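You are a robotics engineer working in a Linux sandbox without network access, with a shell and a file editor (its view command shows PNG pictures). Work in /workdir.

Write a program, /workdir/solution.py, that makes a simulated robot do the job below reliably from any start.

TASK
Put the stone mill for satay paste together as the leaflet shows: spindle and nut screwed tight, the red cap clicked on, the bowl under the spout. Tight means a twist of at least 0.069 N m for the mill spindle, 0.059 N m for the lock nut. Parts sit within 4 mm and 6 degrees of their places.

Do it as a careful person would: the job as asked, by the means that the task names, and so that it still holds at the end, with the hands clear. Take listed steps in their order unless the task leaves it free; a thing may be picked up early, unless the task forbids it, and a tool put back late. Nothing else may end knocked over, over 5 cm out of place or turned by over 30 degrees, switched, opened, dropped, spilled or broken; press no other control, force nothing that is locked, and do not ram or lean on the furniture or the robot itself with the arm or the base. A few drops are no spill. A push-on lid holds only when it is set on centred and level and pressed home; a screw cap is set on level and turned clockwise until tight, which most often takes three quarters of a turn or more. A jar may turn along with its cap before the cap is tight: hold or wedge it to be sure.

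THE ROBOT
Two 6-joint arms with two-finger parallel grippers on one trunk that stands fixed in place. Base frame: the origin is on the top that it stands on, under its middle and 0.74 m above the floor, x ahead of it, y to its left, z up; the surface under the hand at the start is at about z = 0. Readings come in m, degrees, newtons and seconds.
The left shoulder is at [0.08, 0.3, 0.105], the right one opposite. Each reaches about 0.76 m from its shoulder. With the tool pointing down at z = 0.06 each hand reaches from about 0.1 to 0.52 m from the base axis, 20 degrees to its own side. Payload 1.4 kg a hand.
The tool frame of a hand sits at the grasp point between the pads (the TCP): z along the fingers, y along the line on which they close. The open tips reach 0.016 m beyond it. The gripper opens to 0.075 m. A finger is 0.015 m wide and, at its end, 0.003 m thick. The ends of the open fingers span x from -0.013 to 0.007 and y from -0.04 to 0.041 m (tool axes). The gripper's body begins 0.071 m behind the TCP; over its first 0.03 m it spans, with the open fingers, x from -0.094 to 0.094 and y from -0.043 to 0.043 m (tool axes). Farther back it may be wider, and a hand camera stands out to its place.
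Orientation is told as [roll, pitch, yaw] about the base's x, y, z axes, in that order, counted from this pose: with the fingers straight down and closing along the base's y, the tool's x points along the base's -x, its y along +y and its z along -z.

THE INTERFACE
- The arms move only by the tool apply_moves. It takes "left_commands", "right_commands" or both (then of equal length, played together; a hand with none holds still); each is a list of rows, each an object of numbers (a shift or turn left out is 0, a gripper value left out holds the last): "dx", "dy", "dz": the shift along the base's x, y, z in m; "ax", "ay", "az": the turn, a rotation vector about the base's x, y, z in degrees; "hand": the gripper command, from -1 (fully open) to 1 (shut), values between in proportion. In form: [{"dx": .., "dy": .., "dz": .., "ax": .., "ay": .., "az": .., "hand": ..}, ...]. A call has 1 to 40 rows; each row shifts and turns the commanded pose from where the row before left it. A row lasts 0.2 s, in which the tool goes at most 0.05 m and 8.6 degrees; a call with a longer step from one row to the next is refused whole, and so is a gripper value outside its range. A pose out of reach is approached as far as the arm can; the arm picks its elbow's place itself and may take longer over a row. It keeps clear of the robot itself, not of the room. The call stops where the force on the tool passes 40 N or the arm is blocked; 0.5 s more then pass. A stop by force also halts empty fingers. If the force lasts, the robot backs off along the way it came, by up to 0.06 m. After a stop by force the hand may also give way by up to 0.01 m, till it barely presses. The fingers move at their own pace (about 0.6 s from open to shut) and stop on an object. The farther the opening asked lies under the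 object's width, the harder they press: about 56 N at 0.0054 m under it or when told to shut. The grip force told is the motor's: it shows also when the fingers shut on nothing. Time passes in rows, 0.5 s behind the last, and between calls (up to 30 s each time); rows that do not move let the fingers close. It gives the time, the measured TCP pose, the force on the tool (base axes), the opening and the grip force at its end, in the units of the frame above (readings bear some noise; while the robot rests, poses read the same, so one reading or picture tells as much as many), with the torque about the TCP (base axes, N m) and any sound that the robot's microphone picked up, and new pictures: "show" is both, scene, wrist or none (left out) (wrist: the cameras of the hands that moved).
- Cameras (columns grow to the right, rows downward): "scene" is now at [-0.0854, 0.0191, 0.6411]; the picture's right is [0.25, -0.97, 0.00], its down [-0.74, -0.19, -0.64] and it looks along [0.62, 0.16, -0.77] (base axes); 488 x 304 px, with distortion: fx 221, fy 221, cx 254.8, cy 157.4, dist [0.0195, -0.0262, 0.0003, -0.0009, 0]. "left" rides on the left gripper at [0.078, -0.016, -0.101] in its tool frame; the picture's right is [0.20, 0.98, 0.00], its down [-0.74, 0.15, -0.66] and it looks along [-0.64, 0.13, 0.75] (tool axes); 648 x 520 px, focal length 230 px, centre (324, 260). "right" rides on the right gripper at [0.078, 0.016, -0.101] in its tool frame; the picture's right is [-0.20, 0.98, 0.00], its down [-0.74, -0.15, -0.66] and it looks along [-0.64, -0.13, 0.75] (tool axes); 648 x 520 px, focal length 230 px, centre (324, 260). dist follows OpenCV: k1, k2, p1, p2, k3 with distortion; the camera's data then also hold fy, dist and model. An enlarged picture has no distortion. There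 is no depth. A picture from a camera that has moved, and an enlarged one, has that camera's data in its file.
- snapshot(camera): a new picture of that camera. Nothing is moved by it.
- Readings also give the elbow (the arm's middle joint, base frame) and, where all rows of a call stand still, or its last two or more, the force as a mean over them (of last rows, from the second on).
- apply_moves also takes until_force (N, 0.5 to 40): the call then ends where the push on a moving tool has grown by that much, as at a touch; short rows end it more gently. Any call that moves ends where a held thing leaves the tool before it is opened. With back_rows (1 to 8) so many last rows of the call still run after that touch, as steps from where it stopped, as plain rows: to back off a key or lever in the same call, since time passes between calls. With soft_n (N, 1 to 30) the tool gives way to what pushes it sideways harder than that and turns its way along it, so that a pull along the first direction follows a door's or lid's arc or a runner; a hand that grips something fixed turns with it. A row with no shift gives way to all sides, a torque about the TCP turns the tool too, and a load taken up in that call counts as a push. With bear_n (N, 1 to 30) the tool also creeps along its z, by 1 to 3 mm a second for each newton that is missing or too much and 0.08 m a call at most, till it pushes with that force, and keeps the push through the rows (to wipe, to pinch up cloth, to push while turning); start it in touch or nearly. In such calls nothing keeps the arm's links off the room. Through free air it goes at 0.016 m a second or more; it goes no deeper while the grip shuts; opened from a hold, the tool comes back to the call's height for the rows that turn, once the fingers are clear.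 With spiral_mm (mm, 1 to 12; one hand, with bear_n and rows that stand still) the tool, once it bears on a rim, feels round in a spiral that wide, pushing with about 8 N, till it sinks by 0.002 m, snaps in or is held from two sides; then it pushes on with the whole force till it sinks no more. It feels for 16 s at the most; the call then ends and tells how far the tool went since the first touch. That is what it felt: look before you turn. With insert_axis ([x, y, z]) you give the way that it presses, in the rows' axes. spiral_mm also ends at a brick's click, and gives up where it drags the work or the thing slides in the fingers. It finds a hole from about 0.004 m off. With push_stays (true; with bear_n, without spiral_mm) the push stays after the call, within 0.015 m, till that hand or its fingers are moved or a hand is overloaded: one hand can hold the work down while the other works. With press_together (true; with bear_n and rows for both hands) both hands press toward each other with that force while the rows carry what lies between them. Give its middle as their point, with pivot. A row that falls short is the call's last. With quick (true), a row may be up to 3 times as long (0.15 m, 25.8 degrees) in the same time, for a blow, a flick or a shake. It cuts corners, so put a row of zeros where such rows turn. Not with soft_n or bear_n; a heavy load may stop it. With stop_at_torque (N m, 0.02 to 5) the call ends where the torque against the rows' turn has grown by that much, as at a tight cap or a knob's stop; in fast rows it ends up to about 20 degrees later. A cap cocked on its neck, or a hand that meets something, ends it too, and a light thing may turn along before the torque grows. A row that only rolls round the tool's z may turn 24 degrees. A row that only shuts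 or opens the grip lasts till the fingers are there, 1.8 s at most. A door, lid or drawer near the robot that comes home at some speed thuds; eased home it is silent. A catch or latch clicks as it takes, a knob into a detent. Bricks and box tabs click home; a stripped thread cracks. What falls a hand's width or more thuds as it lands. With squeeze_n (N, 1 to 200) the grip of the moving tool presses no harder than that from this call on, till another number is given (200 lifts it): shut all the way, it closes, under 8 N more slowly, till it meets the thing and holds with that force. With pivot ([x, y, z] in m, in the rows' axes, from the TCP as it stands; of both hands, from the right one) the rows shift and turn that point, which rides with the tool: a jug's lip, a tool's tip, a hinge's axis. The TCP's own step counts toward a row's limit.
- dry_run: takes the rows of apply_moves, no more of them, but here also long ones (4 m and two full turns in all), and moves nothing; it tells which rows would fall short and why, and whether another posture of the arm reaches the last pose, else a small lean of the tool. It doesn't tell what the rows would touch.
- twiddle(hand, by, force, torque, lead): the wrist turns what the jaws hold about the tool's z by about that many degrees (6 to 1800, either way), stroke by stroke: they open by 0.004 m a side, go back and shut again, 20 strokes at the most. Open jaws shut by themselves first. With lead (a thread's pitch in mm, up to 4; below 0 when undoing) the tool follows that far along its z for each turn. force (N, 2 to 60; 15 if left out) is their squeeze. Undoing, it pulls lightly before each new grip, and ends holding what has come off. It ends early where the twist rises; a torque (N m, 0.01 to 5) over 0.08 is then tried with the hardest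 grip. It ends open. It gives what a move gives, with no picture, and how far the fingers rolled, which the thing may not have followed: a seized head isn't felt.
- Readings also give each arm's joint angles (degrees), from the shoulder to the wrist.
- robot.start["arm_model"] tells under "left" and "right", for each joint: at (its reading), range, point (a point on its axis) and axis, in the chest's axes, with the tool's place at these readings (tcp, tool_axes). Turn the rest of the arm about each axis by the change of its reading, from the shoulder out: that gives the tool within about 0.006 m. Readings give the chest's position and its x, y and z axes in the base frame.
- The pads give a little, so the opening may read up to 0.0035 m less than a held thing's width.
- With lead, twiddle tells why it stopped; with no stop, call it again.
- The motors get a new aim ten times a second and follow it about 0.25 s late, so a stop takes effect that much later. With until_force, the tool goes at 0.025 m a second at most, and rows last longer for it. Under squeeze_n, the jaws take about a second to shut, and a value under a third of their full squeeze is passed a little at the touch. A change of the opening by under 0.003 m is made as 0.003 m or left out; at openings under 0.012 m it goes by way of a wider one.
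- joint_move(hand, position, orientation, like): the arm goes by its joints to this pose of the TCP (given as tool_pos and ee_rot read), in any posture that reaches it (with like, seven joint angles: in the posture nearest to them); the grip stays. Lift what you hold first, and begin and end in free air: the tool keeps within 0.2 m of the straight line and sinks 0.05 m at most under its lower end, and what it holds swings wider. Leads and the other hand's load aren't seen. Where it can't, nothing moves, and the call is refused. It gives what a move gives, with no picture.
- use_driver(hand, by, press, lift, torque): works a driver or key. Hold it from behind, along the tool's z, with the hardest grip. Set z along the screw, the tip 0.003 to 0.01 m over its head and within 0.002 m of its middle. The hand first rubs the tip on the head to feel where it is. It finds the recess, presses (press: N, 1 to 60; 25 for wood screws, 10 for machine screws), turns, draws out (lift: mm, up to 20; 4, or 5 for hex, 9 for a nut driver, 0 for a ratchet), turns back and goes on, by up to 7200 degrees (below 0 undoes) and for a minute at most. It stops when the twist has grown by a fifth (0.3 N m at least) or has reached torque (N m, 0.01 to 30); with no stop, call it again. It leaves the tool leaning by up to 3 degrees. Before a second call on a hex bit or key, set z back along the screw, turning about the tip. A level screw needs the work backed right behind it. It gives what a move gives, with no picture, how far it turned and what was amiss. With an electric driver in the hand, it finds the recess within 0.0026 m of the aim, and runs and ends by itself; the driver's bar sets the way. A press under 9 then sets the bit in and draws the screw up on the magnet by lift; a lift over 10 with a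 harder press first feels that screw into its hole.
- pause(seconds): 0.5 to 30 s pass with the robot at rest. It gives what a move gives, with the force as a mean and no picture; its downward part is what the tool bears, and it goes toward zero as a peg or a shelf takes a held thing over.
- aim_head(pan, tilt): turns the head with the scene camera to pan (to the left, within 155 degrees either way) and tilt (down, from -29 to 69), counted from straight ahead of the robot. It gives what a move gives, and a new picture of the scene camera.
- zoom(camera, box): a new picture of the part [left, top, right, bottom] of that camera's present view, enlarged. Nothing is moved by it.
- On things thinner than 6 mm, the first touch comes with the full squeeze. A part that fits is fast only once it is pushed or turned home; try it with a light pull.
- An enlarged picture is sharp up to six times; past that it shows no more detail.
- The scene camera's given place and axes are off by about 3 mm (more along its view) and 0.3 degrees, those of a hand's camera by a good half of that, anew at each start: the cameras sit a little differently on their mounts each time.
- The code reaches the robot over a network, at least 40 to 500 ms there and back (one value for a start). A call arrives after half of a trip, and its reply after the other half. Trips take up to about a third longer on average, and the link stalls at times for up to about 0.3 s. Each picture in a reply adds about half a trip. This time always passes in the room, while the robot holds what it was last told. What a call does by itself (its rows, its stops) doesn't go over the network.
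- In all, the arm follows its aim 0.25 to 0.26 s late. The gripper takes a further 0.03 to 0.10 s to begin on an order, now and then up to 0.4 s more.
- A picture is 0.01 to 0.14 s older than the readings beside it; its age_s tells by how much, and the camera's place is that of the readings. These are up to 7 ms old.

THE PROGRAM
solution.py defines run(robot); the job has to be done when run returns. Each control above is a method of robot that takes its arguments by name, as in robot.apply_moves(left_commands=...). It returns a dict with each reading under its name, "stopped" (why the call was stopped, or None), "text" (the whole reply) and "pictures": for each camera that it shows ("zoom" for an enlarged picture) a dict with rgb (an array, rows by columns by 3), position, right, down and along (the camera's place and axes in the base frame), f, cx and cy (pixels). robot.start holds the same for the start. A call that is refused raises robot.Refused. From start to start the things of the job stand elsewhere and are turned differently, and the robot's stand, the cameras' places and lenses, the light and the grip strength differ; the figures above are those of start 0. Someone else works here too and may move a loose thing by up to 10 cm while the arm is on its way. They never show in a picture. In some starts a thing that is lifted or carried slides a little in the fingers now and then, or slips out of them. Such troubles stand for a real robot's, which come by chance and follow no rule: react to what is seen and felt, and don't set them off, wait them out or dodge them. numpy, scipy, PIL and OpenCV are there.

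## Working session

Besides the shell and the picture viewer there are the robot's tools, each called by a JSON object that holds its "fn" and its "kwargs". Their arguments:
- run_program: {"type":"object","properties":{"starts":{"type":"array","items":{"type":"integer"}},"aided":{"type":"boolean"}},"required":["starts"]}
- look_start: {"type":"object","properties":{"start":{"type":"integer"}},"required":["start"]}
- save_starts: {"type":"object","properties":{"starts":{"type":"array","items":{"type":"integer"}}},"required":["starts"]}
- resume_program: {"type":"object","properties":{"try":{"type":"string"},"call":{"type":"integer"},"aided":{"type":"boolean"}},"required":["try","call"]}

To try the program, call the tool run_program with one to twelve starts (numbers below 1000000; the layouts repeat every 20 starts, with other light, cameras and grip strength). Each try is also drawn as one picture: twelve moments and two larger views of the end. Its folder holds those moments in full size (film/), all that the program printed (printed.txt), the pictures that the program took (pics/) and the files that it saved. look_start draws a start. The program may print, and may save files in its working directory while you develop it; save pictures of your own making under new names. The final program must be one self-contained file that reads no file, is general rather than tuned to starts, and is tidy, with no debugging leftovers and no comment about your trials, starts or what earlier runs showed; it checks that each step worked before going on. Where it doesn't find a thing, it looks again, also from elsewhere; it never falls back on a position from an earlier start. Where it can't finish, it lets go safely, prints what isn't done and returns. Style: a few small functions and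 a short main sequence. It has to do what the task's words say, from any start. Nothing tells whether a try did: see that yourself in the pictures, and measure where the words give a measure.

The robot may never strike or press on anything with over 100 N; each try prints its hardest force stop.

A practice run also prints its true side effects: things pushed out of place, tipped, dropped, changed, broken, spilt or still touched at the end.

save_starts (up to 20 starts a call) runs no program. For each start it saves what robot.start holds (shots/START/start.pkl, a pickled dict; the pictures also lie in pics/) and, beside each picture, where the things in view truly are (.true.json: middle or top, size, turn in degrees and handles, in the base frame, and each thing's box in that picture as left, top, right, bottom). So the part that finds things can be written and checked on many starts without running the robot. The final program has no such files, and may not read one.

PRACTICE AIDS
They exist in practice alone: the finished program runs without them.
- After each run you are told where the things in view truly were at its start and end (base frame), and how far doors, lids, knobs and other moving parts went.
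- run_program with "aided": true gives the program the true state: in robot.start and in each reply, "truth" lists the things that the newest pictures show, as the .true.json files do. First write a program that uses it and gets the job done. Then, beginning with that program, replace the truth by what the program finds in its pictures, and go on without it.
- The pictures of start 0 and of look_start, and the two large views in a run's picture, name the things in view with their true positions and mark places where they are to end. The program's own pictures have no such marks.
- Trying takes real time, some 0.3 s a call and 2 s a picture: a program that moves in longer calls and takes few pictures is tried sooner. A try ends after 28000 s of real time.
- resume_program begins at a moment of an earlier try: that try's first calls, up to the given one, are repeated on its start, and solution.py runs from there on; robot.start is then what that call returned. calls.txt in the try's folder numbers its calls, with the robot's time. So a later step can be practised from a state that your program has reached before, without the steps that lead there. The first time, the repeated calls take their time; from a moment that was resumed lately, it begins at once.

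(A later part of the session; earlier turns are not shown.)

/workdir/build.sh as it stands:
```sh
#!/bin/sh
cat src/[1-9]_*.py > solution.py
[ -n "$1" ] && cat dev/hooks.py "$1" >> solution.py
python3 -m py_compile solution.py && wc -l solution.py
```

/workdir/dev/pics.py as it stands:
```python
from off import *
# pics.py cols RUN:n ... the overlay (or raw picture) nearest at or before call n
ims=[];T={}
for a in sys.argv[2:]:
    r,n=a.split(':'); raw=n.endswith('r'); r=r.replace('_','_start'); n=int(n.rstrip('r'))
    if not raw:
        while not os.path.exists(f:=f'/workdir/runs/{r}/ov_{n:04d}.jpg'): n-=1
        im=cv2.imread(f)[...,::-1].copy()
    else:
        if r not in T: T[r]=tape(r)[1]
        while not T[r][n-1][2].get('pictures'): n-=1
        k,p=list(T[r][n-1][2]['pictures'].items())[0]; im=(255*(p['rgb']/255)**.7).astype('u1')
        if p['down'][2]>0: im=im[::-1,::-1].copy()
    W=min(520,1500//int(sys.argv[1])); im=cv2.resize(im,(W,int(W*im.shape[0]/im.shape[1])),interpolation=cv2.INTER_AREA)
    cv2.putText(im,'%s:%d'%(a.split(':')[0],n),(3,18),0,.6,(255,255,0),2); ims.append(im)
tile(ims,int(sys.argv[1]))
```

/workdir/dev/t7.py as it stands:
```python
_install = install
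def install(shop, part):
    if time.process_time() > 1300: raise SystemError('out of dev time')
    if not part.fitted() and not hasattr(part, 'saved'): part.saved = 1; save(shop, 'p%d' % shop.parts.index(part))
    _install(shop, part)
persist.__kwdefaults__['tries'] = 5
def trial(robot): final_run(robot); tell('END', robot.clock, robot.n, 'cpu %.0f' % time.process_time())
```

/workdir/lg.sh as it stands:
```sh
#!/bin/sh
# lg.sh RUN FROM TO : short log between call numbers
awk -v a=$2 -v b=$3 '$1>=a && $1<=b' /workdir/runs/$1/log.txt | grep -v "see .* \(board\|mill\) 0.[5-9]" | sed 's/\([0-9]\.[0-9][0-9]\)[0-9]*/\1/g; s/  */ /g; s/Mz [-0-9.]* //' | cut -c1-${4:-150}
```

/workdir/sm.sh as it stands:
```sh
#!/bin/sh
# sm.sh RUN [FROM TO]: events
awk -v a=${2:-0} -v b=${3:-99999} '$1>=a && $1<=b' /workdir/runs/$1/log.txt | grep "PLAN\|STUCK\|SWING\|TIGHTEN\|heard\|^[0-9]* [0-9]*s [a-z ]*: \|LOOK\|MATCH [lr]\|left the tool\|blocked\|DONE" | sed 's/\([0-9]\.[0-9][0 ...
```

```bash
cd /workdir && ./sm.sh 029_start77; grep "TRUTH\|FOUND" runs/029_start77/log.txt | grep -v stone | sed 's/\([0-9]\.[0-9][0-9][0-9]\)[0-9]*/\1/g; s/  */ /g' | cut -c1-130 | head -50
```

```text
2 LOOK crank arm right 9 9 0.69 49;3 MATCH right crank arm 0.77 60;7 PLAN crank arm left cost 3.3 lean 45 ;20 crank arm: injected;58 LOOK crank arm left 9 9 0.67 49;59 MATCH left crank arm 0.76 67;63 PLAN crank arm right cost 3.5 lean 45 ;84 crank arm: it does not show in the fingers;120 LOOK crank arm left 10 10 0.78 68;121 MATCH left crank arm 0.82 90;125 PLAN crank arm right cost 1.2 lean 45 ;183 LOOK drive peg left 10 10 0.80 18;184 MATCH left drive peg 0.85 22;188 PLAN drive peg left cost 1.1 lean 45 ;234 STUCK drive peg 12.76;261 drive peg: injected;298 LOOK drive peg left 10 10 0.75 14;299 MATCH left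 drive peg 0.81 18;303 PLAN drive peg left cost 1.3 lean 45 ;371 STUCK drive peg 11.55;414 LOOK white washer right 9 9 0.81 16;415 MATCH right white washer 0.88 23;419 PLAN white washer left cost 2.5 lean 37 ;432 white washer: injected;469 LOOK white washer right 9 9 0.94 26;470 MATCH right white washer 0.95 29;474 PLAN white washer left cost 2.7 lean 38 ;529 DONE 1549.5 529;
3 727s FOUND crank arm 0.77 60 [ 243.75 -204.78 47.58] tilt 15 None
5 736s TRUTH crank arm [0.244, -0.205, 0.046] 59.0 16 belief [ 244.13 -203.41 45.3 ] out -136.7 spin 149.6
56 798s FOUND white washer 0.93 18 [277.35 123.48 11.99] tilt 2 None
56 798s FOUND feed hopper 0.85 48 [372.45 194.23 39.63] tilt 1 None
56 798s FOUND drive peg 0.76 15 [445.99 184.48 39.01] tilt 0 None
56 798s FOUND crank arm 0.73 56 [ 243.21 -202.82 43.2 ] tilt 22 None
56 798s FOUND red cap 0.73 10 [210.03 -59.92 12.84] tilt 8 None
56 798s FOUND bowl 0.61 40 [ 508.41 -269.92 26.42] tilt 2 None
56 798s FOUND lock nut 0.58 12 [325.67 212.78 8.8 ] tilt 1 None
56 798s FOUND crank grip 0.87 15 [566.46 -20.85 21.22] tilt 47 None
59 842s FOUND crank arm 0.76 67 [ 243.82 -202.39 46.19] tilt 16 None
61 852s TRUTH crank arm [0.244, -0.205, 0.046] 59.0 16 belief [ 244.05 -202.81 46.24] out -135.6 spin 149.2
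118 917s FOUND white washer 0.92 18 [277.03 123.44 12.35] tilt 2 None
118 917s FOUND crank grip 0.86 16 [565.68 -20.9 21.66] tilt 48 None
118 917s FOUND feed hopper 0.85 48 [372.58 194.36 39.42] tilt 1 None
118 917s FOUND crank arm 0.84 83 [ 230.85 -185.71 42.87] tilt 0 None
118 917s FOUND drive peg 0.75 14 [450.42 186.13 33.91] tilt 0 None
118 917s FOUND red cap 0.63 9 [211.06 -60.04 10.65] tilt 4 None
118 917s FOUND lock nut 0.58 13 [324.12 212.08 10.94] tilt 2 None
118 917s FOUND bowl 0.62 39 [ 510.17 -271.94 23.18] tilt 4 None
121 960s FOUND crank arm 0.82 90 [ 230.2 -185.24 43.72] tilt 0 None
123 969s TRUTH crank arm [0.23, -0.188, 0.044] 30.0 0 belief [ 230.36 -185.46 43.77] out -139.4 spin 120.0
154 1012s TRUTH crank arm [0.413, -0.019, 0.219] -90.0 0 belief [412.98 -16.66 217.67] out 35.0 spin 0.1
172 1028s TRUTH crank arm [0.414, -0.02, 0.183] -90.0 1 belief [413.79 -16.88 182.26] out -0.4 spin -0.0
181 1043s TRUTH crank arm [0.415, -0.023, 0.18] -89.0 7 belief [415.28 -20.38 179.42] out 2.3 spin 1.7
184 1050s FOUND drive peg 0.85 22 [448.82 186.3 37.75] tilt 0 None
186 1061s TRUTH drive peg [0.45, 0.183, 0.036] -160.0 0 belief [448.79 185.7 35.71] out -110.6 spin 93.0
225 1112s TRUTH drive peg [0.414, -0.017, 0.187] 177.0 7 belief [414.08 -13.27 186.6 ] out 40.0 spin 72.1
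234 1119s TRUTH drive peg [0.415, -0.018, 0.185] 176.0 7 belief [415.4 -15.16 183.98] out 37.4 spin 71.6
252 1137s TRUTH drive peg [0.416, -0.018, 0.188] 177.0 8 belief [416.28 -14.21 187.71] out 41.2 spin 73.0
261 1144s TRUTH drive peg [0.415, -0.015, 0.172] 177.0 9 belief [414.84 -11.94 171.67] out 25.2 spin 73.1
296 1178s FOUND white washer 0.93 18 [276.94 123.52 12.53] tilt 2 None
296 1178s FOUND crank grip 0.90 11 [564.96 -20.93 22.43] tilt 48 None
296 1178s FOUND feed hopper 0.84 48 [372.57 194.44 39.42] tilt 1 None
296 1178s FOUND drive peg 0.80 19 [450.47 185.82 33.56] tilt 1 None
296 1178s FOUND red cap 0.77 12 [210.19 -59.77 12.27] tilt 7 None
296 1178s FOUND bowl 0.59 38 [ 509. -270.22 25.61] tilt 2 None
296 1178s FOUND lock nut 0.62 12 [321.75 209.19 15.17] tilt 11 None
299 1222s FOUND drive peg 0.81 18 [448.76 184.83 33.68] tilt 0 None
301 1232s TRUTH drive peg [0.45, 0.183, 0.036] -164.0 0 belief [448.77 185.28 35.15] out -111.2 spin 90.5
337 1278s TRUTH drive peg [0.416, -0.017, 0.188] 122.0 8 belief [416.5 -13.53 187.38] out 40.8 spin 12.8
346 1286s TRUTH drive peg [0.416, -0.015, 0.171] 122.0 8 belief [415.66 -11.85 170.29] out 23.8 spin 12.7
363 1302s TRUTH drive peg [0.416, -0.012, 0.16] 121.0 0 belief [415.91 -9.59 159.01] out 12.3 spin 10.1
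371 1308s TRUTH drive peg [0.417, -0.012, 0.159] 122.0 1 belief [416.8 -9.76 158.22] out 11.6 spin 10.3
390 1328s TRUTH drive peg [0.415, -0.012, 0.163] 121.0 0 belief [415.02 -10.26 162.66] out 16.0 spin 9.9
403 1340s TRUTH drive peg [0.416, -0.012, 0.146] 122.0 0 belief [416.28 -9.43 145.73] out -0.9 spin 10.0
412 1355s TRUTH crank arm [0.417, -0.023, 0.18] -86.0 6 belief [416.96 -20.61 180.13] out 2.5 spin 4.1
412 1355s TRUTH drive peg [0.416, -0.012, 0.146] 122.0 1 belief [415.63 -10.04 146.07] out -0.6 spin 10.0
415 1361s FOUND white washer 0.88 23 [273.25 122.97 17.28] tilt 0 None
417 1369s TRUTH white washer [0.274, 0.12, 0.018] -90.0 0 belief [273.22 122.04 18.19] out -144.3 spin 53.3
```

```bash
cd /workdir && ./lg.sh 029_start77 70 102 170; python3 dev/pics.py 3 029_77:72 029_77:83r 029_77:84r; grep -n "white washer" runs/029_start77/log.txt | tail -8 | cut -c1-150
```

```text
70 865s mv r 4 [ 0.08 -0.11 -22.28] p [ 254.7 -164.5 54.7] F [0.0, -0.1, 0.5] o 30.2 0.1 
71 865s see right f576 crank arm 0.84 [-0.12 0.15 -0.26 0.01 -0.01 0.06] 
72 867s mv r 3 [0.57 0.25 0.03] p [ 255.6 -163.4 54.7] F [-0.1, -0.3, 1.0] o 30.2 0.0 
73 868s mv r 3 [-0.26 -0.68 0.03] p [ 256. -163.8 54.1] F [1.1, 0.3, -0.3] o 30.2 0.0 
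74 870s mv r 3 [-0.51 -0.31 0.44] p [ 255.9 -163.9 54.1] F [0.6, 0.4, 0.7] o 30.2 0.2 
75 871s mv r 3 [-0.38 -0.21 0.38] p [ 254.7 -165.7 54.4] F [-0.2, -1.3, -0.6] o 30.2 0.1 
76 872s mv r 3 [0.34 0.87 0.2 ] p [ 255. -165.2 54.4] F [-0.1, 0.4, -0.5] o 30.2 0.1 
77 874s mv r 3 [0.16 0.57 0.2 ] p [ 255.4 -163. 55.8] F [0.4, -2.6, -0.2] o 30.2 0.0 
78 875s mv r 3 [-0.06 -0.62 -0.54] p [ 254.6 -165.1 54.6] F [-0.1, -1.1, -0.7] o 30.2 0.0 
79 876s mv r 1 [0. 0. 0.] {'squeeze_n': 200} p [ 254.7 -165. 54.7] F [-0.1, -0.3, 0.0] o 6.7 59.4 
80 879s mv r 7 [ 0.27 -0.24 53.89] p [ 255.2 -165.7 105.6] F [0.8, 0.6, -1.5] o 6.4 59.3 
81 884s mv r 20 [ 90.78 241.49 151.7 ] p [346.4 75.2 259. ] F [-4.6, -5.9, -7.4] o 6.4 59.0 
84 884s see right f557 crank arm 0.16 [0. 0. 0. 0. 0. 0.] MISS
84 884s see right f557 crank arm 0.27 [0. 0. 0. 0. 0. 0.] MISS
84 884s see right f557 crank arm 0.16 [0. 0. 0. 0. 0. 0.] MISS
84 884s see right f557 crank arm 0.33 [0. 0. 0. 0. 0. 0.] MISS
84 884s see right f557 spindle 0.41 [ 0.45 -0.38 0.81 -0.09 -0.06 -0.07] 
84 884s see scene f1101 spindle 0.62 [-0. 0.01 0.02 -0.01 -0.01 -0.01] 
84 884s see scene f1101 crank arm 0.18 [ 0. 0. 0. 0. -0. 0.] MISS
84 884s crank arm: it does not show in the fingers
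85 887s mv r 1 [ 0.74 -0.95 -1.19] p [346.7 74.7 258.7] F [2.8, 1.3, 2.8] o 6.4 59.2 
86 888s mv r 3 [ 0.21 -0.08 30.19] p [347.9 73.9 287.5] F [-5.9, -6.2, -8.5] o 6.4 59.3 
87 894s mv r 20 [ -92.46 -238.84 -147.23] p [ 253.5 -165.1 139.4] F [-0.2, -2.9, -3.5] o 6.4 59.1 
88 895s mv r 3 [ 1.77 0.29 -29.1 ] p [ 256.4 -161.6 112.6] F [-1.2, 1.8, 2.0] o 6.4 59.1 
89 896s mv r 3 [-1.16 -3.19 -6.01] p [ 255. -165.2 105.7] F [-1.4, -3.5, -0.3] o 6.4 59.4 
90 898s mv r 3 [ 0.2 0.43 -5.99] p [ 255.1 -164.3 99.7] F [-0.6, 0.6, 0.0] o 6.4 59.1 
91 899s mv r 3 [ 0.07 -0.44 -5.99] p [ 254.8 -165. 94.7] F [0.4, 0.4, 0.5] o 6.4 59.3 
92 900s mv r 2 [ 0.34 0.28 -5.97] p [ 255.3 -164.2 88. ] F [0.4, 0.8, 0.1] o 6.4 59.6 
93 902s mv r 2 [-0.2 -0.49 -5.97] p [ 256.4 -164.3 84.2] F [0.0, -2.0, 1.9] o 6.4 58.5 
94 903s mv r 3 [-1.33 -0.38 -5.94] p [ 257. -163.2 82.4] F [0.6, 0.7, 4.2] o 6.7 59.4 
95 905s mv r 3 [-1.94 -1.47 -5.92] p [ 258.7 -163.4 80.5] F [-0.7, 2.8, 4.4] o 6.7 58.9 
96 906s mv r 3 [-3.65 -1.27 -5.87] p [ 260.1 -163.2 78. ] F [-0.5, 1.8, 3.5] o 6.7 59.1 
97 907s mv r 1 [10.47 4.32 13.99] p [ 260.5 -163.4 79.3] F [-0.4, -0.5, -1.7] o 6.7 58.8 
98 908s mv r 1 [0. 0. 0.] p [ 259.8 -164.9 78.3] F [-0.8, 2.0, -0.9] o 12.5 0.1 
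99 909s mv r 1 [0. 0. 0.] p [ 259.4 -164.4 78.3] F [0.5, -0.3, -0.4] o 12.5 0.0 
100 911s mv r 1 [0. 0. 0.] p [ 259.5 -164.6 78.2] F [-0.4, -0.6, 0.5] o 20.6 0.0 
101 912s mv r 5 [ 0.3 -0.2 49.89] p [ 260. -165.4 126.4] F [1.0, -0.4, -1.7] o 20.6 0.1 
102 917s mv r 20 [ 140.44 -167.52 272.19] p [ 401. -331.8 398.8] F [-0.7, 2.6, -0.1] o 20.6 0.0 
815:503 1517s see scene f1101 white washer 0.43 [ 0.    0.05 -0.   -0.    0.01  0.  ] 
820:505 1521s TRUTH white washer [0.413, 0.025, 0.186] -105.0 0 belief [413.39  27.32 185.12] out 22.6 spin -40.3
847:520 1535s see left f700 white washer 0.74 [ 0.14 -0.2   0.07  0.19  0.12  0.  ] 
851:520 1535s see scene f1101 white washer 0.36 [ 0. -0.  0. -0.  0. -0.] MISS
852:520 1535s TRUTH white washer [0.414, 0.025, 0.162] -104.0 1 belief [413.88  27.05 162.04] out -0.4 spin -40.0
863:527 1543s see left f477 white washer 0.80 [ 0.02  0.14  2.33 -1.59  2.92  0.  ] 
868:529 1550s see scene f1100 white washer 0.72 [-0.11  0.1   0.03 -0.12  0.37 -0.01] 
871:529 1550s TRUTH white washer [0.413, 0.025, 0.165] -99.0 7 belief [413.37  27.12 164.83] out 2.4 spin -40.0
```

View /tmp/a.png

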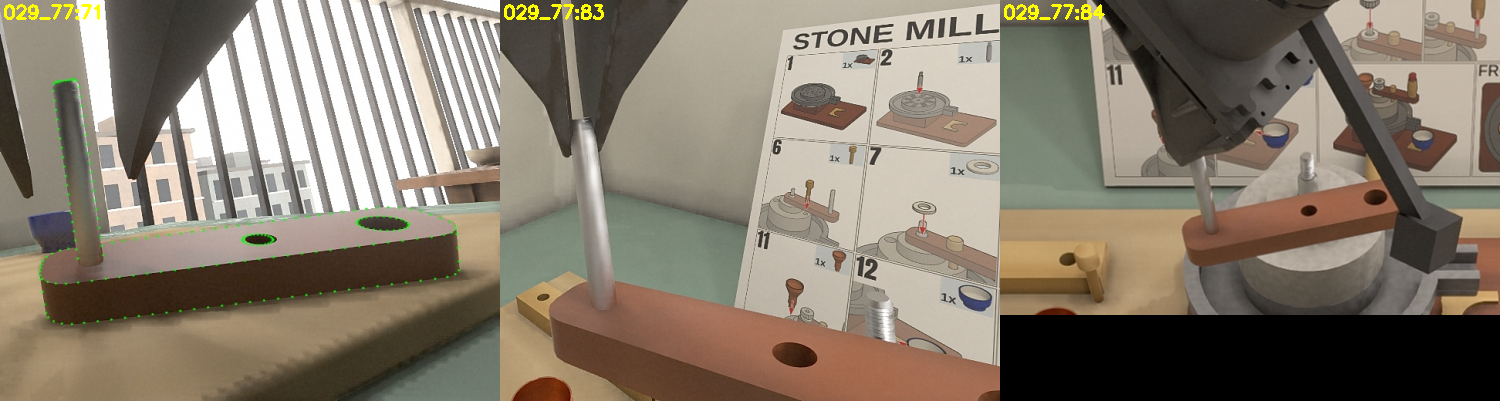

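```bash
cd /workdir && ./build.sh dev/t7.py
```

```text
1738 solution.py
```

{"fn": "run_program", "kwargs": {"starts": [65,77,39,34,57,41,43,49,58,22,27,60], "aided": true}}

```text
start 65: the program ran to its end; ended at 1874 s after 1262 calls; force stops 0; side effects: none; picture: runs/030_start65/film.png
truly, at the start (base frame, m): brass bearing ring middle [0.274, 0.185, 0.019], turned -90.0 degrees; upper millstone middle [0.399, 0.256, 0.034], turned -64.0 degrees; crank arm middle [0.17, -0.192, 0.039], turned 119.0 degrees; drive peg middle [0.506, 0.338, 0.036], turned -88.0 degrees; white washer middle [0.274, 0.12, 0.018], turned -90.0 degrees; crank grip middle [0.491, -0.372, 0.033], turned 180.0 degrees; small blue bowl middle [0.361, -0.386, 0.025], turned -112.0 degrees; mill spindle middle [0.474, 0.345, 0.055], turned -90.0 degrees; lock nut middle [0.227, 0.187, 0.016], turned 63.0 degrees; grip cap middle [0.235, -0.076, 0.016], turned 38.0 degrees; stone mill base middle [0.414, -0.02, 0.054], turned -90.0 degrees; stone mill board middle [0.374, -0.015, 0.014], turned -90.0 degrees; stone mill leaflet middle [0.669, -0.015, 0.133], turned -90.0 degrees
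truly, at the end (base frame, m): upper millstone middle [0.414, 0.025, 0.124], turned -90.0 degrees; crank arm middle [0.414, -0.021, 0.182], turned -91.0 degrees; drive peg middle [0.414, -0.013, 0.146], turned 171.0 degrees; white washer middle [0.415, 0.024, 0.163], turned -179.0 degrees; crank grip middle [0.413, -0.067, 0.182], turned -130.0 degrees; feed hopper middle [0.415, 0.063, 0.15], turned 141.0 degrees; small blue bowl middle [0.414, -0.096, 0.039], turned -73.0 degrees; mill spindle middle [0.414, 0.025, 0.135], turned -143.0 degrees; lock nut middle [0.414, 0.025, 0.172], turned 28.0 degrees; grip cap middle [0.413, -0.067, 0.214], turned 27.0 degrees
The mill is put together.
END 1871.8 1262 cpu 199

start 77: the program ran to its end; ended at 2381 s after 1439 calls; force stops 0; side effects: none; picture: runs/030_start77/film.png
truly, at the start (base frame, m): brass bearing ring middle [0.274, 0.185, 0.019], turned -90.0 degrees; upper millstone middle [0.353, 0.334, 0.034], turned 47.0 degrees; crank arm middle [0.244, -0.205, 0.046], turned 60.0 degrees; drive peg middle [0.45, 0.183, 0.036], turned -160.0 degrees; white washer middle [0.274, 0.12, 0.018], turned -90.0 degrees; crank grip middle [0.562, -0.024, 0.025], turned -79.0 degrees; feed hopper middle [0.374, 0.192, 0.039], turned 89.0 degrees; small blue bowl middle [0.51, -0.274, 0.025], turned 144.0 degrees; mill spindle middle [0.474, 0.345, 0.055], turned -90.0 degrees; lock nut middle [0.322, 0.208, 0.016], turned 119.0 degrees; grip cap middle [0.209, -0.062, 0.016], turned 62.0 degrees; stone mill base middle [0.414, -0.02, 0.054], turned -90.0 degrees; stone mill board middle [0.374, -0.015, 0.014], turned -90.0 degrees; stone mill leaflet middle [0.669, -0.015, 0.133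], turned -90.0 degrees
truly, at the end (base frame, m): upper millstone middle [0.413, 0.026, 0.124], turned -90.0 degrees; crank arm middle [0.411, -0.02, 0.182], turned -91.0 degrees; drive peg middle [0.412, -0.011, 0.147], turned 172.0 degrees; white washer middle [0.413, 0.025, 0.163], turned -169.0 degrees; crank grip middle [0.41, -0.065, 0.182], turned -20.0 degrees; feed hopper middle [0.413, 0.062, 0.15], turned 50.0 degrees; small blue bowl middle [0.414, -0.097, 0.039], turned -32.0 degrees; mill spindle middle [0.413, 0.026, 0.135], turned -130.0 degrees; lock nut middle [0.413, 0.026, 0.172], turned 105.0 degrees; grip cap middle [0.41, -0.066, 0.214], turned 68.0 degrees
drive peg: it does not lie as it did
crank grip: the arm does not get there
crank grip: there is no way to hold it
crank grip: there is no way to hold it
crank grip: there is no way to hold it
bowl: it does not lie as it did
The mill is put together.
END 2378.0 1439 cpu 372

start 39: the program ran to its end; ended at 1359 s after 922 calls; force stops 0; side effects: none; picture: runs/030_start39/film.png
truly, at the start (base frame, m): brass bearing ring middle [0.274, 0.285, 0.019], turned -90.0 degrees; upper millstone middle [0.234, 0.385, 0.034], turned 38.0 degrees; crank arm middle [0.167, -0.188, 0.035], turned -100.0 degrees; drive peg middle [0.542, 0.379, 0.036], turned 104.0 degrees; white washer middle [0.274, 0.22, 0.018], turned -90.0 degrees; crank grip middle [0.463, -0.144, 0.033], turned -72.0 degrees; feed hopper middle [0.456, 0.526, 0.03], turned 57.0 degrees; small blue bowl middle [0.498, -0.249, 0.025], turned -127.0 degrees; mill spindle middle [0.474, 0.445, 0.055], turned -90.0 degrees; lock nut middle [0.288, -0.111, 0.016], turned 42.0 degrees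; grip cap middle [0.251, -0.013, 0.016], turned -151.0 degrees; fire extinguisher middle [-0.199, 0.609, 0.02], turned 0.0 degrees; stone mill base middle [0.414, 0.08, 0.054], turned -90.0 degrees; stone mill board middle [0.374, 0.085, 0.014], turned -90.0 degrees; stone mill leaflet middle [0.665, 0.041, 0.133], turned -92.0 degrees
truly, at the end (base frame, m): upper millstone middle [0.414, 0.124, 0.124], turned -95.0 degrees; crank arm middle [0.406, 0.075, 0.18], turned -101.0 degrees; drive peg middle [0.55, 0.38, 0.012], turned 113.0 degrees; white washer middle [0.274, 0.219, 0.018], turned -90.0 degrees; crank grip middle [0.463, -0.145, 0.033], turned -72.0 degrees; feed hopper middle [0.456, 0.526, 0.03], turned 57.0 degrees; small blue bowl middle [0.498, -0.25, 0.025], turned -127.0 degrees; mill spindle middle [0.415, 0.123, 0.135], turned -138.0 degrees; lock nut middle [0.288, -0.112, 0.016], turned 42.0 degrees; grip cap middle [0.251, -0.014, 0.016], turned -151.0 degrees; stone mill base middle [0.415, 0.078, 0.054], turned -90.0 degrees
drive peg: it does not go in
drive peg: there is no way to hold it
drive peg: there is no way to hold it
drive peg: there is no way to hold it
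drive peg: there is no way to hold it
Not done: drive peg, white washer, lock nut, crank grip, red cap, feed hopper, bowl
END 1359.1 922 cpu 337

start 34: the program ran to its end; ended at 1870 s after 1420 calls; force stops 0; side effects: none; picture: runs/030_start34/film.png
truly, at the start (base frame, m): brass bearing ring middle [0.274, 0.135, 0.019], turned -90.0 degrees; upper millstone middle [0.346, 0.342, 0.034], turned 134.0 degrees; crank arm middle [0.261, -0.286, 0.049], turned 11.0 degrees; drive peg middle [0.506, 0.291, 0.036], turned -142.0 degrees; white washer middle [0.274, 0.07, 0.018], turned -90.0 degrees; crank grip middle [0.51, -0.269, 0.033], turned -169.0 degrees; feed hopper middle [0.391, 0.129, 0.039], turned 135.0 degrees; small blue bowl middle [0.386, -0.372, 0.025], turned 17.0 degrees; mill spindle middle [0.474, 0.295, 0.055], turned -90.0 degrees; lock nut middle [0.243, 0.188, 0.016], turned -49.0 degrees; grip cap middle [0.218, -0.138, 0.016], turned 147.0 degrees; stone mill base middle [0.414, -0.07, 0.054], turned -90.0 degrees; stone mill board middle [0.374, -0.065, 0.014], turned -90.0 degrees; stone mill leaflet middle [0.664, -0.004, 0.133], turned -89.0 degrees
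truly, at the end (base frame, m): upper millstone middle [0.413, -0.023, 0.124], turned -89.0 degrees; crank arm middle [0.413, -0.069, 0.182], turned -90.0 degrees; drive peg middle [0.413, -0.06, 0.146], turned 119.0 degrees; white washer middle [0.413, -0.024, 0.163], turned 100.0 degrees; crank grip middle [0.413, -0.114, 0.182], turned -147.0 degrees; feed hopper middle [0.413, 0.014, 0.15], turned 106.0 degrees; small blue bowl middle [0.413, -0.145, 0.039], turned -150.0 degrees; mill spindle middle [0.413, -0.024, 0.135], turned -131.0 degrees; lock nut middle [0.413, -0.024, 0.172], turned -70.0 degrees; grip cap middle [0.413, -0.115, 0.214], turned 133.0 degrees
bowl: it does not sit in its place
The mill is put together.
END 1870.2 1420 cpu 223

start 57: the program ran to its end; ended at 1688 s after 1036 calls; force stops 0; side effects: none; picture: runs/030_start57/film.png
truly, at the start (base frame, m): brass bearing ring middle [0.274, 0.185, 0.019], turned -90.0 degrees; upper millstone middle [0.353, 0.334, 0.034], turned 47.0 degrees; crank arm middle [0.244, -0.205, 0.046], turned 60.0 degrees; drive peg middle [0.45, 0.183, 0.036], turned -160.0 degrees; white washer middle [0.274, 0.12, 0.018], turned -90.0 degrees; crank grip middle [0.562, -0.024, 0.025], turned -79.0 degrees; feed hopper middle [0.374, 0.192, 0.039], turned 89.0 degrees; small blue bowl middle [0.51, -0.274, 0.025], turned 144.0 degrees; mill spindle middle [0.474, 0.345, 0.055], turned -90.0 degrees; lock nut middle [0.322, 0.208, 0.016], turned 119.0 degrees; grip cap middle [0.209, -0.062, 0.016], turned 62.0 degrees; stone mill base middle [0.414, -0.02, 0.054], turned -90.0 degrees; stone mill board middle [0.374, -0.015, 0.014], turned -90.0 degrees; stone mill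 leaflet middle [0.669, -0.015, 0.133], turned -90.0 degrees
truly, at the end (base frame, m): upper millstone middle [0.413, 0.025, 0.124], turned -91.0 degrees; crank arm middle [0.41, -0.02, 0.182], turned -95.0 degrees; drive peg middle [0.411, -0.012, 0.147], turned 99.0 degrees; white washer middle [0.413, 0.025, 0.163], turned 122.0 degrees; crank grip middle [0.57, -0.011, 0.012], turned -66.0 degrees; feed hopper middle [0.374, 0.192, 0.039], turned 89.0 degrees; small blue bowl middle [0.51, -0.274, 0.025], turned 144.0 degrees; mill spindle middle [0.413, 0.025, 0.135], turned -108.0 degrees; lock nut middle [0.413, 0.025, 0.172], turned 106.0 degrees; grip cap middle [0.209, -0.062, 0.016], turned 62.0 degrees
crank grip: the fingers missed it
crank grip: there is no way to hold it
crank grip: there is no way to hold it
crank grip: there is no way to hold it
crank grip: there is no way to hold it
Not done: crank grip, red cap, feed hopper, bowl
END 1687.8 1036 cpu 312

start 41: the program ran to its end; ended at 2067 s after 1166 calls; force stops 0; side effects: none; picture: runs/030_start41/film.png
truly, at the start (base frame, m): brass bearing ring middle [0.274, 0.285, 0.019], turned -90.0 degrees; upper millstone middle [0.381, 0.414, 0.034], turned -92.0 degrees; crank arm middle [0.166, -0.191, 0.039], turned -120.0 degrees; drive peg middle [0.427, 0.324, 0.036], turned 121.0 degrees; white washer middle [0.274, 0.22, 0.018], turned -90.0 degrees; crank grip middle [0.451, -0.197, 0.033], turned 45.0 degrees; feed hopper middle [0.557, 0.392, 0.03], turned 77.0 degrees; small blue bowl middle [0.377, -0.258, 0.025], turned -117.0 degrees; mill spindle middle [0.474, 0.445, 0.055], turned -90.0 degrees; lock nut middle [0.225, 0.257, 0.016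], turned -172.0 degrees; grip cap middle [0.153, 0.032, 0.007], turned 38.0 degrees; stone mill base middle [0.414, 0.08, 0.054], turned -90.0 degrees; stone mill board middle [0.374, 0.085, 0.014], turned -90.0 degrees; stone mill leaflet middle [0.664, 0.09, 0.133], turned -89.0 degrees
truly, at the end (base frame, m): upper millstone middle [0.415, 0.124, 0.124], turned -89.0 degrees; crank arm middle [0.414, 0.079, 0.182], turned -90.0 degrees; drive peg middle [0.414, 0.087, 0.147], turned 43.0 degrees; white washer middle [0.414, 0.124, 0.163], turned -175.0 degrees; crank grip middle [0.414, 0.034, 0.182], turned 89.0 degrees; feed hopper middle [0.415, 0.162, 0.15], turned 6.0 degrees; small blue bowl middle [0.415, 0.003, 0.039], turned -93.0 degrees; mill spindle middle [0.414, 0.124, 0.135], turned -139.0 degrees; lock nut middle [0.414, 0.124, 0.172], turned -126.0 degrees; grip cap middle [0.413, 0.033, 0.214], turned 70.0 degrees; stone mill base middle [0.414, 0.079, 0.054], turned -90.0 degrees
lock nut: it does not lie as it did
The mill is put together.
END 2064.2 1166 cpu 218

start 43: the program ran to its end; ended at 1797 s after 1150 calls; force stops 0; side effects: none; picture: runs/030_start43/film.png
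truly, at the start (base frame, m): brass bearing ring middle [0.274, 0.235, 0.019], turned -90.0 degrees; upper millstone middle [0.352, 0.442, 0.034], turned -169.0 degrees; crank arm middle [0.193, -0.226, 0.042], turned 119.0 degrees; drive peg middle [0.53, 0.153, 0.036], turned -141.0 degrees; white washer middle [0.274, 0.17, 0.018], turned -90.0 degrees; crank grip middle [0.35, -0.139, 0.033], turned -45.0 degrees; feed hopper middle [0.405, 0.2, 0.039], turned -90.0 degrees; small blue bowl middle [0.446, -0.256, 0.025], turned 141.0 degrees; lock nut middle [0.139, 0.161, 0.007], turned 37.0 degrees; grip cap middle [0.276, -0.093, 0.016], turned 156.0 degrees; stone mill base middle [0.414, 0.03, 0.054], turned -90.0 degrees; stone mill board middle [0.374, 0.035, 0.014], turned -90.0 degrees; stone mill leaflet middle [0.659, 0.046, 0.133], turned -91.0 degrees
truly, at the end (base frame, m): upper millstone middle [0.415, 0.075, 0.124], turned -90.0 degrees; crank arm middle [0.414, 0.029, 0.182], turned -90.0 degrees; drive peg middle [0.414, 0.038, 0.146], turned -139.0 degrees; white washer middle [0.414, 0.074, 0.163], turned 81.0 degrees; crank grip middle [0.415, -0.016, 0.182], turned -37.0 degrees; feed hopper middle [0.416, 0.112, 0.15], turned -118.0 degrees; small blue bowl middle [0.415, -0.047, 0.039], turned -120.0 degrees; mill spindle middle [0.414, 0.075, 0.135], turned -128.0 degrees; lock nut middle [0.414, 0.075, 0.172], turned 10.0 degrees; grip cap middle [0.415, -0.017, 0.214], turned 132.0 degrees; stone mill base middle [0.414, 0.03, 0.054], turned -90.0 degrees
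The mill is put together.
END 1795.9 1150 cpu 200

start 49: the program ran to its end; ended at 1608 s after 1075 calls; force stops 0; side effects: none; picture: runs/030_start49/film.png
truly, at the start (base frame, m): brass bearing ring middle [0.224, 0.135, 0.019], turned -90.0 degrees; upper millstone middle [0.296, 0.274, 0.034], turned -71.0 degrees; crank arm middle [0.16, 0.029, 0.045], turned 40.0 degrees; drive peg middle [0.503, 0.376, 0.027], turned 131.0 degrees; white washer middle [0.225, 0.071, 0.018], turned -90.0 degrees; crank grip middle [0.311, -0.326, 0.033], turned 111.0 degrees; feed hopper middle [0.454, 0.191, 0.039], turned 100.0 degrees; small blue bowl middle [0.451, -0.314, 0.025], turned -16.0 degrees; mill spindle middle [0.424, 0.295, 0.055], turned -90.0 degrees; lock nut middle [0.169, 0.158, 0.016], turned -177.0 degrees; grip cap middle [0.091, -0.104, 0.007], turned -58.0 degrees; stone mill base middle [0.364, -0.07, 0.054], turned -90.0 degrees; stone mill board middle [0.324, -0.065, 0.014], turned -90.0 degrees; stone mill leaflet middle [0.616, -0.108, 0.133], turned -90.0 degrees
truly, at the end (base frame, m): upper millstone middle [0.364, -0.025, 0.124], turned -90.0 degrees; crank arm middle [0.363, -0.071, 0.182], turned -90.0 degrees; drive peg middle [0.363, -0.062, 0.146], turned 44.0 degrees; white washer middle [0.364, -0.026, 0.163], turned 165.0 degrees; crank grip middle [0.364, -0.116, 0.182], turned 153.0 degrees; feed hopper middle [0.364, 0.012, 0.15], turned 59.0 degrees; small blue bowl middle [0.364, -0.147, 0.039], turned 17.0 degrees; mill spindle middle [0.364, -0.025, 0.135], turned -141.0 degrees; lock nut middle [0.364, -0.025, 0.172], turned 140.0 degrees; grip cap middle [0.363, -0.117,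 0.214], turned -144.0 degrees; stone mill leaflet middle [0.616, -0.108, 0.133], turned -90.0 degrees
The mill is put together.
END 1606.6 1075 cpu 184

start 58: the program ran to its end; ended at 1632 s after 1042 calls; force stops 0; side effects: none; picture: runs/030_start58/film.png
truly, at the start (base frame, m): brass bearing ring middle [0.274, 0.235, 0.019], turned -90.0 degrees; upper millstone middle [0.322, 0.369, 0.034], turned -103.0 degrees; crank arm middle [0.197, -0.172, 0.043], turned -154.0 degrees; drive peg middle [0.436, 0.479, 0.027], turned 156.0 degrees; white washer middle [0.274, 0.17, 0.018], turned -90.0 degrees; crank grip middle [0.372, -0.332, 0.033], turned 80.0 degrees; feed hopper middle [0.551, 0.337, 0.03], turned 14.0 degrees; small blue bowl middle [0.53, -0.253, 0.025], turned 115.0 degrees; mill spindle middle [0.474, 0.395, 0.055], turned -90.0 degrees; lock nut middle [0.194, 0.176, 0.009], turned -165.0 degrees; grip cap middle [0.255, -0.065, 0.016], turned -156.0 degrees; stone mill base middle [0.414, 0.03, 0.054], turned -90.0 degrees; stone mill board middle [0.374, 0.035, 0.014], turned -90.0 degrees; stone mill leaflet middle [0.669, 0.029, 0.133], turned -90.0 degrees
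truly, at the end (base frame, m): upper millstone middle [0.415, 0.075, 0.124], turned -90.0 degrees; crank arm middle [0.414, 0.029, 0.182], turned -91.0 degrees; drive peg middle [0.414, 0.038, 0.146], turned 44.0 degrees; white washer middle [0.414, 0.074, 0.163], turned 167.0 degrees; crank grip middle [0.413, -0.016, 0.182], turned 138.0 degrees; feed hopper middle [0.415, 0.112, 0.15], turned -49.0 degrees; small blue bowl middle [0.413, -0.048, 0.039], turned -55.0 degrees; mill spindle middle [0.414, 0.074, 0.135], turned -130.0 degrees; lock nut middle [0.414, 0.074, 0.172], turned 146.0 degrees; grip cap middle [0.413, -0.017, 0.214], turned -158.0 degrees
The mill is put together.
END 1630.7 1042 cpu 185

start 22: the program ran to its end; ended at 3143 s after 1608 calls; force stops 0; side effects: none; picture: runs/030_start22/film.png
truly, at the start (base frame, m): brass bearing ring middle [0.224, 0.135, 0.019], turned -90.0 degrees; upper millstone middle [0.293, 0.315, 0.034], turned 164.0 degrees; crank arm middle [0.253, -0.319, 0.046], turned 91.0 degrees; drive peg middle [0.435, 0.379, 0.027], turned -134.0 degrees; white washer middle [0.224, 0.07, 0.018], turned -90.0 degrees; crank grip middle [0.49, -0.229, 0.033], turned 50.0 degrees; feed hopper middle [0.186, 0.237, 0.039], turned 47.0 degrees; small blue bowl middle [0.436, -0.303, 0.025], turned 93.0 degrees; mill spindle middle [0.424, 0.295, 0.055], turned -90.0 degrees; lock nut middle [0.263, 0.194, 0.016], turned 88.0 degrees; grip cap middle [0.203, -0.135, 0.016], turned -34.0 degrees; stone mill base middle [0.364, -0.07, 0.054], turned -90.0 degrees; stone mill board middle [0.324, -0.065, 0.014], turned -90.0 degrees; stone mill leaflet middle [0.619, -0.071, 0.133],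 turned -90.0 degrees
truly, at the end (base frame, m): upper millstone middle [0.364, -0.025, 0.124], turned -89.0 degrees; crank arm middle [0.364, -0.071, 0.182], turned -90.0 degrees; drive peg middle [0.364, -0.062, 0.146], turned 120.0 degrees; white washer middle [0.365, -0.025, 0.163], turned 121.0 degrees; crank grip middle [0.364, -0.115, 0.182], turned 76.0 degrees; feed hopper middle [0.364, 0.012, 0.15], turned -25.0 degrees; small blue bowl middle [0.624, -0.457, 0.024], turned 137.0 degrees; lock nut middle [0.364, -0.025, 0.172], turned 56.0 degrees; grip cap middle [0.364, -0.117, 0.214], turned -85.0 degrees
upper stone: it does not lie as it did
upper stone: it has turned in the fingers
lock nut: the arm met something
bowl: the arm was stopped on its way
bowl: it is nowhere to be seen
bowl: it is nowhere to be seen
bowl: it is nowhere to be seen
bowl: it is nowhere to be seen
Not done: bowl
END 3142.8 1608 cpu 775

start 27: the program ran to its end; ended at 1746 s after 1129 calls; force stops 0; side effects: none; picture: runs/030_start27/film.png
truly, at the start (base frame, m): brass bearing ring middle [0.274, 0.285, 0.019], turned -90.0 degrees; upper millstone middle [0.409, 0.357, 0.034], turned -6.0 degrees; crank arm middle [0.203, -0.177, 0.044], turned -78.0 degrees; drive peg middle [0.484, 0.491, 0.036], turned -166.0 degrees; white washer middle [0.274, 0.22, 0.018], turned -90.0 degrees; crank grip middle [0.47, -0.105, 0.033], turned 90.0 degrees; feed hopper middle [0.512, 0.28, 0.039], turned -4.0 degrees; small blue bowl middle [0.41, -0.226, 0.025], turned -9.0 degrees; mill spindle middle [0.474, 0.445, 0.055], turned -90.0 degrees; lock nut middle [0.217, 0.214, 0.016], turned -155.0 degrees; grip cap middle [0.154, 0.071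, 0.007], turned 11.0 degrees; fire extinguisher middle [-0.199, 0.609, 0.02], turned 0.0 degrees; stone mill base middle [0.414, 0.08, 0.054], turned -90.0 degrees; stone mill board middle [0.374, 0.085, 0.014], turned -90.0 degrees; stone mill leaflet middle [0.664, 0.037, 0.133], turned -90.0 degrees
truly, at the end (base frame, m): upper millstone middle [0.414, 0.125, 0.124], turned -92.0 degrees; crank arm middle [0.415, 0.079, 0.182], turned -89.0 degrees; drive peg middle [0.414, 0.087, 0.147], turned 92.0 degrees; white washer middle [0.415, 0.124, 0.163], turned -173.0 degrees; crank grip middle [0.416, 0.034, 0.182], turned 99.0 degrees; feed hopper middle [0.416, 0.161, 0.15], turned -59.0 degrees; small blue bowl middle [0.414, 0.003, 0.039], turned 12.0 degrees; mill spindle middle [0.414, 0.124, 0.135], turned -137.0 degrees; lock nut middle [0.414, 0.124, 0.172], turned 157.0 degrees; grip cap middle [0.416, 0.033, 0.214], turned 40.0 degrees; stone mill base middle [0.414, 0.079, 0.054], turned -90.0 degrees
The mill is put together.
END 1744.0 1129 cpu 234

start 60: the program ran to its end; ended at 1941 s after 1305 calls; force stops 0; side effects: none; picture: runs/030_start60/film.png
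truly, at the start (base frame, m): brass bearing ring middle [0.274, 0.185, 0.019], turned -90.0 degrees; upper millstone middle [0.271, 0.331, 0.034], turned 87.0 degrees; crank arm middle [0.223, -0.235, 0.046], turned 95.0 degrees; drive peg middle [0.524, 0.083, 0.036], turned -42.0 degrees; white washer middle [0.274, 0.12, 0.018], turned -90.0 degrees; crank grip middle [0.54, -0.188, 0.033], turned 148.0 degrees; small blue bowl middle [0.506, -0.267, 0.025], turned 49.0 degrees; mill spindle middle [0.474, 0.345, 0.055], turned -90.0 degrees; lock nut middle [0.289, -0.047, 0.016], turned -33.0 degrees; grip cap middle [0.219, -0.023, 0.016], turned -5.0 degrees; stone mill base middle [0.414, -0.02, 0.054], turned -90.0 degrees; stone mill board middle [0.374, -0.015, 0.014], turned -90.0 degrees; stone mill leaflet middle [0.669, -0.015, 0.133], turned -90.0 degrees
truly, at the end (base frame, m): upper millstone middle [0.414, 0.024, 0.124], turned -90.0 degrees; crank arm middle [0.413, -0.021, 0.182], turned -90.0 degrees; drive peg middle [0.414, -0.012, 0.147], turned -37.0 degrees; white washer middle [0.415, 0.025, 0.163], turned 127.0 degrees; crank grip middle [0.413, -0.066, 0.182], turned 173.0 degrees; feed hopper middle [0.414, 0.061, 0.15], turned -141.0 degrees; small blue bowl middle [0.414, -0.096, 0.039], turned 61.0 degrees; mill spindle middle [0.414, 0.025, 0.135], turned -138.0 degrees; lock nut middle [0.414, 0.025, 0.172], turned 4.0 degrees; grip cap middle [0.413, -0.067, 0.214], turned -65.0 degrees
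drive peg: it does not lie as it did
lock nut: the arm was stopped on its way
The mill is put together.
END 1939.8 1305 cpu 359
```

```bash
cd /workdir; cp -r src dev/src_v5; ./sm.sh 030_start22 | tr ';' '\n' | grep -v "MATCH\|heard: cl" | tr '\n' ';'; echo; n=$(grep -n "bowl: the arm was stopped" runs/030_start22/log.txt | cut -d: -f2 | cut -d' ' -f1); ./lg.sh 030_start22 $((n-8)) $((n+6)) 260
```

```text
41 LOOK spindle left 10 10 0.84 24;46 PLAN spindle left cost 0.0 lean 30 ;90 STUCK spindle 30.34;132 TIGHTEN right 19 lean 35;262 LOOK brass ring left 10 10 0.67 16;267 PLAN brass ring right cost 2.9 lean 53 ;317 STUCK brass ring 66.13;363 LOOK upper stone left 10 10 0.82 93;368 PLAN upper stone left cost 3.4 lean 38 ;372 upper stone: it does not lie as it did;392 LOOK upper stone left 10 10 0.77 85;397 PLAN upper stone left cost 3.9 lean 38 ;416 upper stone: it has turned in the fingers;453 LOOK upper stone left 9 9 0.80 73;458 PLAN upper stone left cost 1.4 lean 38 ;528 SWING upper stone left 176.21 44.05;549 SWING upper stone right 45.52 0.0;574 LOOK crank arm right 8 8 0.58 38;579 PLAN crank arm right cost 2.4 lean 45 ;635 SWING crank arm left -68.53 0.0;661 LOOK drive peg left 8 8 0.75 23;666 PLAN drive peg left cost 1.1 lean 52 ;751 LOOK white washer right 8 8 0.84 19;756 PLAN white washer left cost 2.4 lean 30 ;813 LOOK lock nut left 9 9 0.73 21;818 PLAN lock nut left cost 1.4 lean 30 ;829 stopped in row 7 (left hand): the held thing left the tool;829 lock nut: the arm met something;853 LOOK lock nut left 9 9 0.78 23;858 PLAN lock nut right cost 1.5 lean 30 ;915 TIGHTEN left 18 lean 70;1059 LOOK crank grip right 9 9 0.75 27;1064 PLAN crank grip right cost 0.1 lean 38 ;1129 LOOK red cap left 9 9 0.78 16;1136 PLAN red cap right cost 1.8 lean 30 ;1176 STUCK red cap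 7.32;1207 heard: snap;1218 LOOK feed hopper left 9 9 0.44 13;1223 PLAN feed hopper left cost 1.1 lean 23 ;1261 STUCK feed hopper 11.87;1301 LOOK bowl right 9 9 0.62 40;1306 PLAN bowl right cost 0.9 lean 37 ;1318 stopped in row 12 (right hand): the held thing left the tool;1318 bowl: the arm was stopped on its way;1342 LOOK bowl left 94 330 0.28 -3;1345 LOOK bowl right 77 236 0.23 -10;1348 LOOK bowl left 49 159 0.33 -1;1351 LOOK bowl right 29 110 0.01 -8;1354 LOOK bowl right 10 81 0.00 -inf;1357 LOOK bowl left 212 1743 0.05 -7;1360 LOOK bowl right 202 1531 -0.45 -3;1363 LOOK bowl left 166 1329 0.34 -0;1366 LOOK bowl right 184 1163 0.43 5;1370 LOOK bowl right 130 979 0.10 -9;1373 LOOK bowl left 114 849 0.19 -10;1376 LOOK bowl left 80 735 0.28 -3;1379 LOOK bowl right 71 655 0.32 -1;1382 LOOK bowl right 79 584 0.10 -30;1385 LOOK bowl left 63 505 0.21 -8;1388 LOOK bowl left 60 442 0.36 0;1392 LOOK bowl right 37 382 0.16 -9;1393 bowl: it is nowhere to be seen;1411 LOOK bowl right 99 322 0.37 1;1415 LOOK bowl left 92 223 0.15 -6;1418 LOOK bowl left 27 131 0.25 -6;1421 LOOK bowl right 40 104 0.15 -6;1424 LOOK bowl left 13 64 0.20 -3;1427 LOOK bowl left 222 1741 0.27 -4;1430 LOOK bowl right 202 1519 0.57 4;1434 LOOK bowl right 188 1317 -0.80 -8;1437 LOOK bowl left 177 1129 0.36 1;1441 LOOK bowl left 125 952 -0.97 -12;1444 LOOK bowl right 106 827 -0.22 -10;1447 LOOK bowl right 76 721 0.22 -3;1450 LOOK bowl right 122 645 0.36 1;1454 LOOK bowl right 90 523 0.38 3;1458 LOOK bowl left 41 433 0.51 5;1462 LOOK bowl left 94 392 0.33 -1;1465 LOOK bowl left 50 298 0.27 -5;1466 bowl: it is nowhere to be seen;1484 LOOK bowl right 91 329 0.32 -2;1487 LOOK bowl left 108 238 0.34 -1;1490 LOOK bowl left 35 130 0.23 -7;1493 LOOK bowl right 23 95 0.32 -2;1496 LOOK bowl left 15 72 0.24 -4;1499 LOOK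 bowl right 245 1740 0.35 -0;1502 LOOK bowl left 211 1495 0.23 -5;1505 LOOK bowl left 188 1284 0.23 -3;1508 LOOK bowl right 142 1096 0.29 -2;1511 LOOK bowl right 134 954 -0.20 -7;1514 LOOK bowl left 105 820 0.22 -5;1517 LOOK bowl left 107 715 0.42 5;1521 LOOK bowl right 92 608 0.34 -1;1524 LOOK bowl right 78 516 0.16 -4;1527 LOOK bowl left 32 438 0.16 -3;1530 LOOK bowl right 51 406 0.02 -23;1533 LOOK bowl left 76 355 0.33 -1;1534 bowl: it is nowhere to be seen;1552 LOOK bowl right 103 329 0.32 -1;1555 LOOK bowl left 105 226 0.36 0;1559 LOOK bowl right 47 121 0.35 0;1563 LOOK bowl left 19 74 0.33 -1;1566 LOOK bowl left 11 55 -0.08 -17;1569 LOOK bowl left 212 1739 0.35 0;1573 LOOK bowl right 213 1527 -0.03 -8;1576 LOOK bowl left 159 1314 0.34 -1;1579 LOOK bowl right 157 1155 0.45 6;1583 LOOK bowl left 140 998 0.28 -4;1586 LOOK bowl right 97 858 0.18 -6;1589 LOOK bowl left 92 761 0.45 7;1593 LOOK bowl left 109 669 0.42 4;1597 LOOK bowl right 100 560 0.40 3;1601 LOOK bowl left 80 460 0.22 -7;1604 LOOK bowl left 47 380 0.14 -9;1607 LOOK bowl right 42 333 -0.20 -13;1608 bowl: it is nowhere to be seen;;
1310 1925s see right f700 bowl 0.64 [-0.36 0.14 0.36 -0.05 0.02 0.05] 
1311 1927s mv r 5 [ 0.85 -0.54 -30.1 ] p [ 431.6 -313.3 59.3] F [-1.4, 0.7, 0.3] o 74.9 0.0 
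1312 1927s see right f700 bowl 0.62 [-0.18 0.06 0.37 -0.01 -0. 0. ] 
1313 1929s mv r 4 [ 0.6 0.76 -19.38] p [ 432.3 -312.5 40.7] F [-0.3, -0.3, 0.5] o 74.9 0.1 
1314 1929s see right f700 bowl 0.61 [ 0.19 -0.55 -0. 0. -0.01 0. ] 
1315 1930s mv r 3 [-0.08 0.55 -0.77] p [ 432.6 -312.3 40.4] F [0.2, -0.3, 0.8] o 74.9 0.0 
1316 1932s mv r 1 [0. 0. 0.] {'squeeze_n': 40} p [ 432.5 -311.6 38.4] F [0.9, -0.9, -0.2] o 53.0 33.1 
1317 1934s mv r 7 [ 0.11 -0.1 50.09] p [ 431. -311.7 84. ] F [-0.6, 0.3, -1.2] o 53.0 32.9 
1318 1937s mv r 20 [-68.52 132.25 -5.01] p [ 471.2 -313.1 185.4] F [1.3, -0.2, 2.1] o 33.9 0.0 heard: thud | stopped in row 12 (right hand): the held thing left the tool; the commanded pose is now the measured one
1318 1937s bowl: the arm was stopped on its way
1319 1938s mv r 1 [ 0. 0. -0.] p [ 471. -312.2 185.4] F [2.2, -1.6, 0.5] o 6.2 0.0 
1320 1940s mv r 1 [0. 0. 0.] p [ 471. -312.4 185.3] F [0.1, -0.2, 0.5] o 12.9 0.1 
1321 1940s mv r 1 [0. 0. 0.] p [ 471. -312.4 185.3] F [0.4, -0.4, -0.2] o 12.9 0.1 
1322 1941s mv r 1 [0. 0. 0.] p [ 471. -312.6 185.3] F [-0.2, -1.0, 1.4] o 19.9 0.1 
1323 1943s mv r 5 [ 0.04 -0.1 49.97] p [ 470.5 -313.4 234.5] F [-3.7, 1.5, -2.1] o 19.9 0.0 
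1324 1948s mv r 20 [-68.22 -18.9 166.67] p [ 403.5 -331.9 398.9] F [-0.3, -0.5, -0.7] o 19.9 0.1 
```

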